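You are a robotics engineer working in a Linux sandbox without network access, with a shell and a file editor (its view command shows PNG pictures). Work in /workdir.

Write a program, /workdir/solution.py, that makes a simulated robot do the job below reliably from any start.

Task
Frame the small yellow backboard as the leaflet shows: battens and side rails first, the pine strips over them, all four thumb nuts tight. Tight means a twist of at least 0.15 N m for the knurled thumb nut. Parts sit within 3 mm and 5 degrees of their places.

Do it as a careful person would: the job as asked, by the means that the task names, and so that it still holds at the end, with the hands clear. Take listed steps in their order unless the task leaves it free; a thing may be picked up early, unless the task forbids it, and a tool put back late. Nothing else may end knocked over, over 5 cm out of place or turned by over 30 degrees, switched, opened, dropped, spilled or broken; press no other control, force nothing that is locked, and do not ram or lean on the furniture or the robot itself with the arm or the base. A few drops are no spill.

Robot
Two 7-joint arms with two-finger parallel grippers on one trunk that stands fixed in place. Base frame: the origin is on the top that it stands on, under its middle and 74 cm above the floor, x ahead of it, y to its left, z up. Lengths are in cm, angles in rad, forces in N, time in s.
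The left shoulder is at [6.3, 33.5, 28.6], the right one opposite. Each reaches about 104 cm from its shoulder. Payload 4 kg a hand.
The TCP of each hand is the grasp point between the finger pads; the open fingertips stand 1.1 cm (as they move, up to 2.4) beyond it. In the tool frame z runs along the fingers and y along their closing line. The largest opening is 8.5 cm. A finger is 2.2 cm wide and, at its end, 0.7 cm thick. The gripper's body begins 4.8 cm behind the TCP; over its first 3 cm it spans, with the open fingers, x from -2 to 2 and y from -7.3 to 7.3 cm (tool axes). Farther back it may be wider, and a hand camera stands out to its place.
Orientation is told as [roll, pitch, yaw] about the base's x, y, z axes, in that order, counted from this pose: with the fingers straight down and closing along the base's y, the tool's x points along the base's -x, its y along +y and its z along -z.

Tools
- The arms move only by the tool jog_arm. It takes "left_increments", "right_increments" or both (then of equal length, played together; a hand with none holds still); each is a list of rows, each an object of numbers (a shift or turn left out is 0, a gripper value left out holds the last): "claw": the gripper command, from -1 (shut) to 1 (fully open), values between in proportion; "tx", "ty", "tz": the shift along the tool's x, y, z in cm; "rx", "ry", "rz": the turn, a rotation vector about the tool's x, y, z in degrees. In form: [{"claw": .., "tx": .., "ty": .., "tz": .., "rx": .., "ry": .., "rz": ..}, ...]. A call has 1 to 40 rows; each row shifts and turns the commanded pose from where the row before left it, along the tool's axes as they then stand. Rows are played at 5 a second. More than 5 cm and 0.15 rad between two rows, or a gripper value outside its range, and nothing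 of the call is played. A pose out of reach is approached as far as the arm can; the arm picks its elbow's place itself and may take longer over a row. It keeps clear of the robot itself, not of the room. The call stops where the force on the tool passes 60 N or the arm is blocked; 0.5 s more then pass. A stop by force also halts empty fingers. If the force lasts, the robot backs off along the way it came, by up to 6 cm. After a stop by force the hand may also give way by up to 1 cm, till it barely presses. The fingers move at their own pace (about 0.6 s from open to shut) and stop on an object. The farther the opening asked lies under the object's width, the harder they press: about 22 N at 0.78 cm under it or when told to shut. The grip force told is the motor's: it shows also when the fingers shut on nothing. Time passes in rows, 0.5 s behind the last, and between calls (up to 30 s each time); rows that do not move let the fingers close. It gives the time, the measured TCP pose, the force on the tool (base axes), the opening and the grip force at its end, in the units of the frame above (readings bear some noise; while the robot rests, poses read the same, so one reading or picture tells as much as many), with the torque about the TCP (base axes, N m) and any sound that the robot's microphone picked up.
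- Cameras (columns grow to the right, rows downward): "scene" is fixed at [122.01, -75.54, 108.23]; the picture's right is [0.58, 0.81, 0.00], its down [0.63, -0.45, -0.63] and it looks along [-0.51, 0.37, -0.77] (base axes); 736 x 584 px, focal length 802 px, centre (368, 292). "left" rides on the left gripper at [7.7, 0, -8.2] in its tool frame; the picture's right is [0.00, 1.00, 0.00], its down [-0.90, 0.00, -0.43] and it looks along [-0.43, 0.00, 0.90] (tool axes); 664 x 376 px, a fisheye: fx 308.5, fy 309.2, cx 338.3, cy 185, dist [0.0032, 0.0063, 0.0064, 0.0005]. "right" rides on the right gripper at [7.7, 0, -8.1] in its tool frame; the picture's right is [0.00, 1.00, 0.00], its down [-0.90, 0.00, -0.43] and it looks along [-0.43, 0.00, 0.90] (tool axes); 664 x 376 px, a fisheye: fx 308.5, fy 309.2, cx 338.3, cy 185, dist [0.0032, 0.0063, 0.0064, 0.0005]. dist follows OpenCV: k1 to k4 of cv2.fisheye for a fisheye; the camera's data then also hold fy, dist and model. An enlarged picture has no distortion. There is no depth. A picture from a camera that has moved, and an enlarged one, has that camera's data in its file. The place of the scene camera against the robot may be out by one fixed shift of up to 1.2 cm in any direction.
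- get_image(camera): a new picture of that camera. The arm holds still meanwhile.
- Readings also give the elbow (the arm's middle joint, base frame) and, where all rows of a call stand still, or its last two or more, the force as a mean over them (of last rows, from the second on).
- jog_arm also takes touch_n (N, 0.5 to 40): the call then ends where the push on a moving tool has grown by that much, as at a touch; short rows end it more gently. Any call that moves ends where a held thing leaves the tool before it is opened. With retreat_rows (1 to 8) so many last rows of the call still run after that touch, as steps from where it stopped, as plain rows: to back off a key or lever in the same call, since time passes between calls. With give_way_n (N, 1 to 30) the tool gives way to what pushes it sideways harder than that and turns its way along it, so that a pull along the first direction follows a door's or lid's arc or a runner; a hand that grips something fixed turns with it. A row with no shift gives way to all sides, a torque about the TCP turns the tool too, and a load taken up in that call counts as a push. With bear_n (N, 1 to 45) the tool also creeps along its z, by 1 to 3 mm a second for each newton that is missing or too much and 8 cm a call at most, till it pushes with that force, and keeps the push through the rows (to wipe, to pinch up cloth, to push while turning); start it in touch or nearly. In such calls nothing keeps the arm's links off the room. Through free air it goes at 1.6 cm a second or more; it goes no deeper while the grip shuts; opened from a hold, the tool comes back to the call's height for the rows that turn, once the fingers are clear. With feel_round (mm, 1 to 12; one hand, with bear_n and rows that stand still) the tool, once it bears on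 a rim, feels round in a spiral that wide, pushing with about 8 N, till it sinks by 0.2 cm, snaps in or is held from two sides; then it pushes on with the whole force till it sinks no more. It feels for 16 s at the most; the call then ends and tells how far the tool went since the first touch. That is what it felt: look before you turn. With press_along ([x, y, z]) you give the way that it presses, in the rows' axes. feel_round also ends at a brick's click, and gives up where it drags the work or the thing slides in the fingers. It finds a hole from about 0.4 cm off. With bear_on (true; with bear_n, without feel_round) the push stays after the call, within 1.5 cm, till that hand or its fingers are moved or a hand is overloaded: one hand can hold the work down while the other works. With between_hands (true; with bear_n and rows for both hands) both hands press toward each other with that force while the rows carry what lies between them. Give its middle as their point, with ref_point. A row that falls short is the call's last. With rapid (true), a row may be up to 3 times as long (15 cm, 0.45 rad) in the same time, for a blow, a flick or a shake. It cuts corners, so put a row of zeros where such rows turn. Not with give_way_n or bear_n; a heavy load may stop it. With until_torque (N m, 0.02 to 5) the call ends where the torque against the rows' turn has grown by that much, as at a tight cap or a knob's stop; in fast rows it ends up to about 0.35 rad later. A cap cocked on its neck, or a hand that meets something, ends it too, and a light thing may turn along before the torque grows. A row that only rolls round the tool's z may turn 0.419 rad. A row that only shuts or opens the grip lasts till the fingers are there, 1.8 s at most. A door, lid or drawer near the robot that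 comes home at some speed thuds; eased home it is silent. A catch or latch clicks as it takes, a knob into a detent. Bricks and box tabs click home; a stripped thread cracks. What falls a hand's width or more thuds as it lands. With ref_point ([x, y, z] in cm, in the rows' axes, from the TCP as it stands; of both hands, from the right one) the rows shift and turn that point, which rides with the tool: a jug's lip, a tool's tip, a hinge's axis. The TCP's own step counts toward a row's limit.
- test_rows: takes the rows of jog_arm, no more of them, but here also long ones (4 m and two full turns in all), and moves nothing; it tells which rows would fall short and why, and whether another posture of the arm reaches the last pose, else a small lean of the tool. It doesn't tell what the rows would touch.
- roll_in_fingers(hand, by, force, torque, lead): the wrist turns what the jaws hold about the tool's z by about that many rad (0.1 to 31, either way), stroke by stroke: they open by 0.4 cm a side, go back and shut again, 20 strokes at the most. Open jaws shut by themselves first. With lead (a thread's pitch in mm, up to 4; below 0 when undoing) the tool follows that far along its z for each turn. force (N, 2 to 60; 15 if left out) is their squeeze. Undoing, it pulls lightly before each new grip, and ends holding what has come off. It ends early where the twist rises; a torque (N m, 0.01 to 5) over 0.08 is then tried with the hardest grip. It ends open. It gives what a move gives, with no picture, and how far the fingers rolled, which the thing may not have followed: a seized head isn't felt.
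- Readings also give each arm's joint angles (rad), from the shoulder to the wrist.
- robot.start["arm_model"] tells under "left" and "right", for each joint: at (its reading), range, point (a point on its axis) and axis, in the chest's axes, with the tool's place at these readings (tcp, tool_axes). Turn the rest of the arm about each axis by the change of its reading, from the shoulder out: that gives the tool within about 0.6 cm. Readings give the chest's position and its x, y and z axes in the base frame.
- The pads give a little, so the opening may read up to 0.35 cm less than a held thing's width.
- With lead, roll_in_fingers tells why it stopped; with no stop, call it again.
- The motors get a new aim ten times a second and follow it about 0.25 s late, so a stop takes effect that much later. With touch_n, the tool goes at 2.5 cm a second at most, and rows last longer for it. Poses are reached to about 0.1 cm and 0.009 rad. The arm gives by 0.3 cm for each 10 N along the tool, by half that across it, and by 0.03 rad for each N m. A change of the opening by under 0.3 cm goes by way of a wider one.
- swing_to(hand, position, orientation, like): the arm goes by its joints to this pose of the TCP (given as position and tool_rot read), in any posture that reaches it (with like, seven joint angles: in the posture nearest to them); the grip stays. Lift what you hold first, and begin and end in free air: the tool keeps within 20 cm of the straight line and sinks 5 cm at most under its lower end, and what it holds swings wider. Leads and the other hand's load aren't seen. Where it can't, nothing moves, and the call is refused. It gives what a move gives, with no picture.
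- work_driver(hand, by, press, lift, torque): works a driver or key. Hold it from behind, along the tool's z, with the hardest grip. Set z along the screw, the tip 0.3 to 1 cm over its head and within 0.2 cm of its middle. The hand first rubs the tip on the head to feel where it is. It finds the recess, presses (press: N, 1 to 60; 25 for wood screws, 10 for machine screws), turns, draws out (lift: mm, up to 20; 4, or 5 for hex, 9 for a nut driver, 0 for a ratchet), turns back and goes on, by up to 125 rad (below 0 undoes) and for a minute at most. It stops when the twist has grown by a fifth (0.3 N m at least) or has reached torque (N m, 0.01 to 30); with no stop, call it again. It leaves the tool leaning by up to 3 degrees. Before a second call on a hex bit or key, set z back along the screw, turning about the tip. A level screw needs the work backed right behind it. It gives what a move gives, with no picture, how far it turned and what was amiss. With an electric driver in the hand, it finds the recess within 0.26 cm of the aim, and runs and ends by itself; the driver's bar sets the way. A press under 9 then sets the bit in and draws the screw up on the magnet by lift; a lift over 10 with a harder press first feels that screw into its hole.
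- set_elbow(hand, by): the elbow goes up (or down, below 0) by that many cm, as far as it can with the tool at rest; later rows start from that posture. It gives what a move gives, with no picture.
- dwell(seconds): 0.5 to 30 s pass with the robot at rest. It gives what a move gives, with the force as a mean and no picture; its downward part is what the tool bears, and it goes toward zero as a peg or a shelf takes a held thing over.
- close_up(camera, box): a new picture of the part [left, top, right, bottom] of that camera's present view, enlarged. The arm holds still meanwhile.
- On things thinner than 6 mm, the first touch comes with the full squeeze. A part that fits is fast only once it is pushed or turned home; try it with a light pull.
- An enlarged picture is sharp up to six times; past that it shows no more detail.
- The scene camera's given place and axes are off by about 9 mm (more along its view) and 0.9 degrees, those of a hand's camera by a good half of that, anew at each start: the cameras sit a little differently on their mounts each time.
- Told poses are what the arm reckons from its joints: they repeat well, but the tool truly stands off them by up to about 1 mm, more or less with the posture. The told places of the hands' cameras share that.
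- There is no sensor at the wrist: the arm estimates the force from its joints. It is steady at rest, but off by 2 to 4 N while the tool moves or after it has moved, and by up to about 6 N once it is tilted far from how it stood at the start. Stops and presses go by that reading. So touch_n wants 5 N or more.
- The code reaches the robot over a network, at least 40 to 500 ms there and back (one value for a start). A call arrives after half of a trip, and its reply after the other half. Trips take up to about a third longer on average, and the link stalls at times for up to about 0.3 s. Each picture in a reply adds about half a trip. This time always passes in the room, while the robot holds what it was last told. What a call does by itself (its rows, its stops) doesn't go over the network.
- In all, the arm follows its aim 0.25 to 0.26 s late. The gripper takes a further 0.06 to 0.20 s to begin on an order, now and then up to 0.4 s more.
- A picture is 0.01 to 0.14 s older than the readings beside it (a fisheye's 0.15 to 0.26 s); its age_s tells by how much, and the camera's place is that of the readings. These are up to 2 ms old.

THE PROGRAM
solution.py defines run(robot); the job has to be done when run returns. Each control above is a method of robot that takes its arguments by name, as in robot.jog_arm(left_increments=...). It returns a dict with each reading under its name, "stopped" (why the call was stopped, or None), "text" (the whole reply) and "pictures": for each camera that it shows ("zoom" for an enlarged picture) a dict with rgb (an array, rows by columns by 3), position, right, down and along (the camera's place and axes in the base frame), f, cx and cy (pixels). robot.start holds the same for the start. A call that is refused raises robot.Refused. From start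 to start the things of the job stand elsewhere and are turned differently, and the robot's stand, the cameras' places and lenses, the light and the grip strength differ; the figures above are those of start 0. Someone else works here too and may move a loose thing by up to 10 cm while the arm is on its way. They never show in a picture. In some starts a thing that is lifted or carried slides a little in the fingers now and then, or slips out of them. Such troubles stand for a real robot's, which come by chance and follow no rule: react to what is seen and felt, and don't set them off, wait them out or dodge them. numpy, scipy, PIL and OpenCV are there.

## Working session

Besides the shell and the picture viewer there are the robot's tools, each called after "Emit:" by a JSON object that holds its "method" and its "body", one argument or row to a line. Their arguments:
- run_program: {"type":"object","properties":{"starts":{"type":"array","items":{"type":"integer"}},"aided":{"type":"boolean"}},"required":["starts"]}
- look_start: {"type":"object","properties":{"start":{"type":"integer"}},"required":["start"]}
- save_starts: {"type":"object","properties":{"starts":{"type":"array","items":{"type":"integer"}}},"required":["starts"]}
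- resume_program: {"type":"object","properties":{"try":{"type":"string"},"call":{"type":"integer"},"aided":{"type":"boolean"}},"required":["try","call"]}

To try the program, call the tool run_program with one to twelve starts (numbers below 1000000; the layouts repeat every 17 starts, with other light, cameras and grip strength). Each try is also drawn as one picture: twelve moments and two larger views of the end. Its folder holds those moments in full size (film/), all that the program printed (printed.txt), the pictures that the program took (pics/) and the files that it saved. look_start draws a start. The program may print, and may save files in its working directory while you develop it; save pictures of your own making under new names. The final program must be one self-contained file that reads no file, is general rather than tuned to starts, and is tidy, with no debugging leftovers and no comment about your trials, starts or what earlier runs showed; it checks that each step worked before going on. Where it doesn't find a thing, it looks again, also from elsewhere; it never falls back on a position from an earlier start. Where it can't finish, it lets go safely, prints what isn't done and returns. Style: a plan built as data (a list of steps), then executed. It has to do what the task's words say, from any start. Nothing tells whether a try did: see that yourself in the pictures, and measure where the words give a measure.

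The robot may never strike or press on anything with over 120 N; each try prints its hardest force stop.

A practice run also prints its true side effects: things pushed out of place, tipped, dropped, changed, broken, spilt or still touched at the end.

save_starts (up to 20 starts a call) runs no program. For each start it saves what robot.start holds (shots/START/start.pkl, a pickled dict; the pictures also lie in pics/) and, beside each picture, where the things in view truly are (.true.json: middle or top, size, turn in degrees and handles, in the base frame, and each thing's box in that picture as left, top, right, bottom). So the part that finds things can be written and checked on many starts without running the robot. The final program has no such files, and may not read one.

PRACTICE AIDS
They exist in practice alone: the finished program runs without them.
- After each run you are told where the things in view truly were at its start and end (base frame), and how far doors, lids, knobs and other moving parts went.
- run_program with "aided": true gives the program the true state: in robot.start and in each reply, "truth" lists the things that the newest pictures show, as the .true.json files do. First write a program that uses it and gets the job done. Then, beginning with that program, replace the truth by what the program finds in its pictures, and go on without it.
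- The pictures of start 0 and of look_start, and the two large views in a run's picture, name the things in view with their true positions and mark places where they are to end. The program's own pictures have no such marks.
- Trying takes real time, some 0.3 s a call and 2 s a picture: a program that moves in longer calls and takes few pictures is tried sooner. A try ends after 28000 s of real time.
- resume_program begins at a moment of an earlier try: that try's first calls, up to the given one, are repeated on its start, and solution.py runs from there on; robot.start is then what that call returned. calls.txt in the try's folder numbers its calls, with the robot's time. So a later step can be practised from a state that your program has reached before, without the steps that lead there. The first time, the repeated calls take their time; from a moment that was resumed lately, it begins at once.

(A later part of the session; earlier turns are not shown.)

```bash
cd /workdir; ls; wc -l src/*.py dev/*.py solution.py
```

```text
dev
pics
runs
shots
solution.py
src
start0
   101 src/a_head.py
   180 src/b_shapes.py
   159 src/c_vision.py
   269 src/d_find.py
   172 src/e_arm.py
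   190 src/f_plan.py
   560 src/g_job.py
  1631 dev/core.py
    71 dev/dims.py
    57 dev/lib0.py
     5 dev/m.py
    15 dev/mont.py
    42 dev/off.py
    17 dev/t1.py
    20 dev/t2.py
     6 dev/t3.py
    28 dev/t4.py
    26 dev/t5.py
     9 dev/tab.py
    70 dev/trace.py
    10 dev/x1.py
    16 dev/x2.py
  1717 solution.py
  5371 total
```

```bash
cd /workdir; cat src/a_head.py src/e_arm.py src/f_plan.py
```

```text
"""Frames the yellow backboard: battens, side rails, pine strips, then the four thumb nuts.

The right hand does the work and its camera does the looking.  Every thing is found by fitting
the edges of its shape to pictures.  Lengths are in cm, angles in degrees unless said otherwise,
and a pose is a 4 x 4 matrix in the base frame.
"""
import copy
import functools
import itertools
from collections import namedtuple

import cv2
import numpy as np
from scipy.spatial.transform import Rotation

cv2.setNumThreads(1)

# ---------------------------------------------------------------- the kit and the plan

Kind = namedtuple('Kind', 'size dowel_holes stud_holes')
KINDS = {
    'batten': Kind((28.0, 2.4, 1.8), 6.0, 12.8),
    'side rail': Kind((15.1, 2.4, 1.8), 4.0, None),
    'short strip': Kind((20.0, 2.4, 1.2), 4.0, 8.8),
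    'long strip': Kind((23.1, 2.4, 1.2), 6.0, None),
    'nut': Kind((2.52, 2.52, 1.2), None, None),
}
BACKBOARD_SIZE = (28.0, 20.0, 0.9)
WORK_BOARD_SIZE = (80.0, 32.0, 0.9)
DOWEL_TOP, STUD_TOP = 2.9, 4.15     # over the backboard's face

# The steps in the leaflet's order.  Each names what is done to a part, and the middle and the turn
# of the part's place in the frame of the backboard's face.
Step = namedtuple('Step', 'action kind x y z turn')
CORNERS = [(x, y) for y in (8.8, -8.8) for x in (-12.8, 12.8)]
PLAN = (
    [Step('fit', 'batten', 0.0, y, 0.9, 0) for y in (8.8, -8.8)]
    + [Step('fit', 'side rail', x, 0.0, 0.9, 90) for x in (-12.8, 12.8)]
    + [Step('fit', 'short strip', x, 0.0, 2.4, 90) for x in (-12.8, 12.8)]
    + [Step('fit', 'long strip', 0.0, y, 2.4, 0) for y in (8.8, -8.8)]
    + [Step('fit', 'nut', x, y, 3.6, 0) for x, y in CORNERS]
    + [Step('tighten', 'nut', x, y, 3.6, 0) for x, y in CORNERS]
)


# ---------------------------------------------------------------- poses

def frame(rotation=None, place=(0, 0, 0)):
    pose = np.eye(4)
    if rotation is not None:
        pose[:3, :3] = rotation
    pose[:3, 3] = place
    return pose


def shift(x=0.0, y=0.0, z=0.0):
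    return frame(place=(x, y, z))


def turn(axis, degrees):
    pose = np.eye(4)
    a, b = {'x': (1, 2), 'y': (2, 0), 'z': (0, 1)}[axis]
    cos, sin = np.cos(np.radians(degrees)), np.sin(np.radians(degrees))
    pose[a, a], pose[a, b], pose[b, a], pose[b, b] = cos, -sin, sin, cos
    return pose


def invert(pose):
    return np.linalg.inv(pose)


def apply(pose, points):
    return np.asarray(points) @ pose[:3, :3].T + pose[:3, 3]


def from_twist(twist):
    """The pose of a shift and a rotation vector (rad)."""
    return frame(cv2.Rodrigues(np.array(twist[3:], float))[0], twist[:3])


def to_twist(pose):
    return np.r_[pose[:3, 3], Rotation.from_matrix(pose[:3, :3]).as_rotvec()]


def heading(pose):
    return np.degrees(np.arctan2(pose[1, 0], pose[0, 0]))


def tilt(pose):
    """The angle between the pose's z axis and the vertical, whichever end is up."""
    return np.degrees(np.arccos(min(1.0, abs(pose[2, 2]))))


def nearest_twin(pose, other):
    """The pose, or the same turned half round its z axis, whichever is nearer to the other."""
    return pose if pose[:3, 0] @ other[:3, 0] >= 0 else pose @ turn('z', 180)


def norm(vector):
    return float(np.linalg.norm(vector))


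# ---------------------------------------------------------------- the right arm

DOWN = turn('y', 180)
SHOULDER, HAND_LENGTH = np.array([6.0, -33.0, 28.6]), 31.0
NEAREST, FARTHEST = 26.0, 72.8      # from the shoulder to the wrist
CAMERA = np.array([7.7, 0.0, -8.2])
WIDE_OPEN, TIP = 8.5, finger_reach(0)
WIDE, TALL, CLOSE = (188, 0, 488, 260), (200, 0, 476, 340), (268, 130, 408, 310)    # parts of the picture


class Setback(Exception):
    """An attempt has failed, and another may follow."""


def tool_pose(place, yaw, lean=0.0, roll=0.0):
    return frame(place=place) @ turn('z', yaw) @ turn('y', lean) @ turn('x', roll) @ DOWN


def posture(poses):
    """For tool poses: the wrist's range and bearing from the shoulder, the tool's height, its yaw
    from that bearing (0 to 360, as the last joint turns), its lean and roll, and the arm's span."""
    poses = np.reshape(poses, (-1, 4, 4))
    wrist = poses[:, :3, 3] - HAND_LENGTH * poses[:, :3, 2] - SHOULDER
    bearing = np.degrees(np.arctan2(wrist[:, 1], wrist[:, 0]))
    axes = poses @ DOWN
    yaw, lean, roll = np.degrees([np.arctan2(axes[:, 1, 0], axes[:, 0, 0]), np.arcsin(np.clip(-axes[:, 2, 0], -1, 1)),
                                  np.arctan2(axes[:, 2, 1], axes[:, 2, 2])])
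    return np.c_[np.hypot(wrist[:, 0], wrist[:, 1]), bearing, poses[:, 2, 3], (yaw - bearing) % 360, lean, roll,
                 np.linalg.norm(wrist, axis=1)]


def in_reach(poses, margin=0.0):
    _, _, _, yaw, lean, roll, span = posture(poses).T
    return ((span > NEAREST + margin) & (span < FARTHEST - margin) & (abs(yaw - 180) < 155)
            & (lean > -35) & (lean < 66) & (abs(roll) < 52))


def drawn_in(pose):
    """The pose, shifted level toward the shoulder if it lies beyond reach."""
    radius, bearing, *_, span = posture(pose)[0]
    excess = max(0.0, span - FARTHEST) * span / radius
    return frame(place=-excess * turn('z', bearing)[:3, 0]) @ pose


def between(start, end, shares):
    """Poses on the way from one to another; the wrist goes round the shoulder."""
    first, last = posture([start, end])
    poses = []
    for share in shares:
        radius, bearing, height, yaw, lean, roll, _ = first + share * (last - first)
        pose = tool_pose((0, 0, height), yaw + bearing, lean, roll)
        pose[:2, 3] = SHOULDER[:2] + radius * turn('z', bearing)[:2, 0] + HAND_LENGTH * pose[:2, 2]
        poses.append(pose)
    return poses


def twists_through(poses):
    return np.array([to_twist(invert(a) @ b) for a, b in zip(poses, poses[1:])])


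def rows_through(poses):
    """One row for each step from a pose to the next."""
    return [dict(zip(('tx', 'ty', 'tz', 'rx', 'ry', 'rz'), np.r_[twist[:3], np.degrees(twist[3:])].tolist()))
            for twist in twists_through(poses)]


def rows_between(start, end, step, swing=0.14):
    """Rows that ease in and out, none of them longer than `step` or turning more than `swing` rad."""
    count = 1
    while True:
        speeds = np.minimum(3, np.minimum(np.arange(count), np.arange(count)[::-1]) + 1)
        poses = between(start, end, np.r_[0, np.cumsum(speeds)] / speeds.sum())
        excess = (np.linalg.norm(twists_through(poses).reshape(-1, 2, 3), axis=2) / (step, swing)).max()
        if excess <= 1:
            return rows_through(poses)
        count = max(count + 1, int(count * excess * 0.9))


def claw(opening):
    return float(np.clip(2 * opening / WIDE_OPEN - 1, -1, 1))


class Hand:
    """The right hand: its readings, its moves and its camera."""

    def __init__(self, robot):
        self.robot, self.readings = robot, dict(robot.start)
        self.mount = np.eye(4)
        self.holding = False

    def pose_of(self, side):
        rotation = Rotation.from_euler('xyz', self.readings[side + '_tool_rot']).as_matrix()
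        return frame(rotation, self.readings[side + '_position']) @ DOWN

    @property
    def pose(self):
        return self.pose_of('right')

    @property
    def opening(self):
        return self.readings['right_opening']

    def call(self, control, **arguments):
        """Runs a control; returns whether it ended at the touch or twist that was asked for."""
        try:
            reply = getattr(self.robot, control)(**arguments)
        except self.robot.Refused as refusal:
            raise Setback(f'{control} was refused: {refusal}') from refusal
        self.readings.update(reply)
        stopped = reply.get('stopped') or ''
        if 'left the tool' in stopped:
            if self.holding:
                self.holding = False
                raise Setback('the part slipped out of the fingers')
            return self.call(control, **arguments) if control != 'jog_arm' else False
        if stopped and 'asked' not in stopped and 'feel_round' not in arguments:
            raise Setback(stopped)
        return bool(stopped)

    def jog(self, rows, **options):
        return any(self.call('jog_arm', right_increments=rows[i:i + 40], **options) for i in range(0, len(rows), 40))

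    def move(self, *poses, step=None, opening=None, **options):
        """Goes through the poses; returns whether a touch ended the move."""
        step = step or (2.5 if self.holding else 4.5)
        route = [self.pose, *poses]
        rows = [row for start, end in zip(route, route[1:]) for row in rows_between(start, end, step)]
        if opening is not None:
            rows[0]['claw'] = claw(opening)
        return self.jog(rows, **options)

    def rise(self, height, step=1.5):
        self.move(shift(z=height) @ self.pose, step=step)

    def bear_down(self, force, rows, **options):
        self.jog([{}] * rows, bear_n=force, press_along=(-self.pose[2, :3]).tolist(), **options)

    def settle(self, goal, lever, tolerance=0.05):
        """Corrects the pose till points at the lever's length from the TCP are within tolerance."""
        for _ in range(5):
            error = to_twist(invert(self.pose) @ goal)
            if norm(error[:2]) + lever * abs(error[5]) < tolerance and abs(error[2]) < 0.15:
                break
            self.jog(rows_between(self.pose, goal, 1.0) + [{}])

    def can_follow(self, *poses):
        route = [self.pose, *poses]
        rows = [row for start, end in zip(route, route[1:]) for row in rows_between(start, end, 15, 0.7)]
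        return 'fall short' not in self.robot.test_rows(right_increments=rows[:40])['text']

    def set_opening(self, opening):
        self.jog([{'claw': claw(opening)}, {}])

    def pinch(self, drawing_back):
        """Shuts the fingers; drawing back meanwhile keeps their tips from going deeper."""
        rows = []
        if drawing_back:
            openings = np.linspace(self.opening, 2.9, int((self.opening - 2.9) / 0.45) + 1)
            steps = -np.diff([finger_reach(opening) for opening in openings], append=TIP)
            rows = [{'claw': claw(opening), 'tz': float(step)} for opening, step in zip(openings, steps)]
        self.jog(rows + [{'claw': -1.0}, {}])

    def let_go(self, opening):
        self.holding = False
        self.set_opening(opening)

    def look(self, box):
        self.jog([{}])
        picture = self.robot.close_up(camera='right', box=list(box))['pictures']['zoom']
        return View(picture, self.pose, self.opening, self.mount)


# ---------------------------------------------------------------- planning grasps and landings

Style = namedtuple('Style', 'offset spin skew lean roll')
Grasp = namedtuple('Grasp', 'cost pose opening width held')

TABLE = (shift(50, 0, -5), np.array([200.0, 200.0, 5.0]))
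ROBOT = [(shift(*SHOULDER[:2], 16) @ turn('z', angle), np.array([4.8, 3.0, 16.0])) for angle in (0, 60, 120)] \
    + [(shift(z=20) @ turn('z', angle), np.array([5.5, 3.4, 20.0])) for angle in (0, 60, 120)]


def surface(boxes, spacings):
    """Points spread over the faces of the boxes."""
    points = []
    for (pose, half), spacing in zip(boxes, spacings):
        axes = [np.linspace(-1, 1, int(np.ceil(2 * h / spacing)) + 1) for h in half]
        grid = np.stack(np.meshgrid(*axes), -1).reshape(-1, 3)
        points.append(apply(pose, grid[np.abs(grid).max(axis=1) == 1] * half))
    return np.vstack(points)


@functools.lru_cache(None)
def gripper_points(opening):
    return surface(gripper_boxes(opening), [0.75, 0.8, 1.2, 2.0] * 2 + [2.2, 5.0, 2.5])


def part_points(part):
    """Points on the part's edges, in its own frame."""
    return part.shape.edges[::2, :3]


def levelled(part, held):
    """The tool's lean and roll that bring a held part nearest to lying flat, and what is left."""
    up = (DOWN @ held)[:3, 2]
    if part.kind == 'nut':
        lean = (np.degrees(np.arctan2(-up[0], up[2])) + 165) % 360 - 165
        roll = np.degrees(np.arcsin(up[1]))
    else:
        up = up * np.sign(up[2] + 1e-9)
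        lean, roll = np.degrees(np.arcsin(-up[0])), np.degrees(np.arctan2(up[1], up[2]))
    possible = np.clip((lean, roll), (-30, -45), (60, 45))
    return *possible, norm(possible - (lean, roll))


def grip_frame(part):
    """A frame in the part with z upward and y the way to close on it; its width and its height."""
    if part.kind == 'nut':
        up = part.pose[:3, 2] * np.sign(part.pose[2, 2] + 1e-9)
        level = np.cross((0, 0, 1), up) if tilt(part.pose) > 1 else np.cross(up, (1, 0, 0))
        level = level / norm(level)
        return frame(np.column_stack([np.cross(level, up), level, up]), apply(part.pose, (0, 0, 0.175))), 2.5, 0.85
    quarter = max(range(4), key=lambda k: (part.pose @ turn('x', 90 * k))[2, 2])
    _, width, height = KINDS[part.kind].size
    return (part.pose @ turn('x', 90 * quarter), *((height, width) if quarter % 2 else (width, height)))


@functools.lru_cache(None)
def grip_styles(kind, flat, height):
    """Ways to meet a part: their costs, and the tool's poses in the part's grip frame.

    The second pose is the one that the fingers square the part up to as they close.
    """
    if kind == 'nut':
        styles = [Style(0, spin, 0, lean, 0)
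                  for spin in range(0, 360, 15 if flat else 180) for lean in range(-90, 91, 10)]
    else:
        offsets = [x for x in range(-8, 9, 2) if abs(x) <= KINDS[kind].size[0] / 2 - 2.5]
        styles = [Style(*style) for style in itertools.product(
            offsets, (0, 180), range(-65, 66, 5), range(-20, 61, 10), (-10, 0, 10))]
        styles = [style for style in styles if style.roll == 0 or abs(style.skew) <= 10]

    def pose(x, spin, skew, lean, roll):
        if kind == 'nut':
            return tool_pose((0, 0, 0), spin, lean) @ shift(z=0.525 - TIP)
        sine = np.sin(np.radians(lean))
        rise = 1.1 * abs(sine) + 1.2 * abs(np.sin(np.radians(roll))) + (0.15 if skew else 0.25)
        ahead = turn('z', spin + skew)[:3, 0] * -1.4 * sine * abs(sine)
        return tool_pose(ahead + (x, 0, rise - height / 2), spin + skew, lean, roll) @ shift(z=-TIP)

    costs = np.abs(styles) @ (1 / 4, 0, 1 / 10, 1 / 25, 1 / 8)
    poses = np.array([pose(*style) for style in styles])
    return styles, costs, poses, np.array([pose(*style._replace(skew=0, roll=0)) for style in styles])


def approach(pose, distance):
    """The pose, raised in the plane of the fingers."""
    up = np.array([0, 0, 1]) - pose[2, 1] * pose[:3, 1]
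    return frame(place=distance * up / norm(up)) @ pose


def lookout(pose):
    """Where the hand stands to look at a part that it is about to take."""
    return drawn_in(shift(z=2.0) @ pose @ shift(z=-11.0))


def retreat(opening):
    """How far the hand draws back as the fingers shut from a wide opening and grow longer."""
    return TIP - finger_reach(opening) if opening > 4.5 else 0.0


def roomiest(pose, up, across, width, supports, obstacles):
    """The best (ease, opening, shift upward) for a grasp, or None if the fingers have no room."""
    options = []
    for margin in (0.9, 0.6, 0.35):
        opening = round(min(WIDE_OPEN, across + 2 * margin), 1)
        points = apply(pose, np.vstack([gripper_points(opening) + (0, 0, retreat(opening)),
                                        gripper_points(round(width, 1))]))
        lift = next((lift for lift in (0, 0.15, 0.3, 0.45) if supports.clearance(points + lift * up) > 0.13), None)
        if lift is not None:
            room = min(obstacles.clearance(points + height * up) for height in (lift, lift + 1.5))
            if room > 0.05:
                options.append((min(room, margin, 0.6) - lift, opening, lift * up))
                if options[-1][0] >= 0.6:
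                    break
    return max(options, key=lambda option: option[0], default=None)


def plan_grasps(part, supports, obstacles, present):
    """Yields grasps that are in reach and clear of everything else, the cheapest first.

    A direct grasp, which holds the part fit to be put in its place, costs less than one that only
    fetches it.  A grasp's pose is the tool's before the fingers shut.
    """
    base, width, height = grip_frame(part)
    styles, costs, poses, squared = grip_styles(part.kind, tilt(part.pose) < 15, height)
    if height > width:
        base = base @ shift(z=0.9)
    poses, helds = base @ poses, invert(base @ squared) @ part.pose
    if part.kind == 'nut':
        direct = [part.pose[2, 2] > 0.99 and style.lean == 0 for style in styles]
    else:
        direct = [height < width and abs(x) <= 2 and abs(lean) <= 10 and skew == roll == 0
                  for x, _, skew, lean, roll in styles]
    costs = costs + 2 * np.logical_not(direct) + abs(posture(poses)[:, 3] - posture(present)[0, 3]) / 500
    waiting = []
    for index in sorted(np.nonzero(in_reach(poses))[0], key=lambda i: costs[i])[:600]:
        while waiting and waiting[0].cost <= costs[index]:
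            yield waiting.pop(0)
        pose, held, skew = poses[index], helds[index], np.radians(styles[index].skew)
        up = -pose[:3, 2] if part.kind == 'nut' else base[:3, 2]
        best = roomiest(pose, up, (width + 2.2 * abs(np.sin(skew))) / np.cos(skew), width, supports, obstacles)
        if best:
            ease, opening, lift = best
            pose, held = frame(place=lift) @ pose, frame(place=-lift @ pose[:3, :3]) @ held
            swung = apply(pose @ held, part_points(part))
            sweeps = skew and min(obstacles.clearance(swung), supports.clearance(swung + (0, 0, 0.4))) < 0
            cost = costs[index] + 5 * (0.6 - ease) + 1.5 * sweeps + levelled(part, held)[2] / 8
            grasp = Grasp(cost, pose @ shift(z=retreat(opening)), opening, width, held)
            if in_reach(grasp.pose)[0]:
                waiting = sorted(waiting + [grasp], key=lambda grasp: grasp.cost)
    yield from waiting


def is_handy(part, held):
    """Whether a part that is held like this can be put in its place."""
    if part.kind == 'nut':
        level = held[2, 2] < -0.99 and abs(held[0, 3]) < 0.5
    else:
        level = tilt(held) < 14 and abs(held[1, 2]) < 0.07 and abs(held[0, 3]) < 3.2
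    tips = (apply(invert(held), gripper_points(2.4))[:, 2] * -np.sign(held[2, 2])).min()
    half = KINDS[part.kind].size[2] / 2
    return level and -half < tips < half - 0.35


def plan_landings(part, held, width, work_board, obstacles, present):
    """Yields tool poses that lay a held part on a free spot of the work board, handy to take it from."""
    lean, roll, _ = levelled(part, held)
    own = apply(held, part_points(part))
    points = np.vstack([own, gripper_points(round(width + 1.6, 1))])
    half = np.array(WORK_BOARD_SIZE[:2]) / 2
    spots = apply(work_board.pose, [(x, y, 0) for x in np.arange(-half[0], half[0], 1.5)
                                    for y in np.arange(-half[1] + 2.5, half[1] - 2, 1.5)])
    spots = np.array([frame(place=spot) for spot in spots])
    spots = spots[in_reach(spots @ tool_pose((0, 0, 2.6), 200), 3.5)]
    poses = []
    for yaw in range(0, 360, 15):
        pose = tool_pose((0, 0, 0), yaw, lean, roll)
        poses.append(spots @ shift(*-(pose @ held)[:2, 3], 0.12 - apply(pose, points)[:, 2].min()) @ pose)
    poses = np.concatenate(poses)
    poses = poses[in_reach(poses, 1.0)]
    costs = (np.linalg.norm((poses @ held - present @ held)[:, :2, 3], axis=1) / 12
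             + abs(posture(poses)[:, 3] - posture(present)[0, 3]) / 60)
    poses, onto_board = poses[np.argsort(costs)], invert(work_board.pose)
    for room in (2.8, 2.0, 1.2):
        for pose in poses:
            lying = apply(pose, own[::3])
            if ((abs(apply(onto_board, lying)[:, :2]) < half - 0.4 * room).all()
                    and obstacles.clearance(lying) > room and obstacles.clearance(apply(pose, points)) > 0.6):
                yield pose
```

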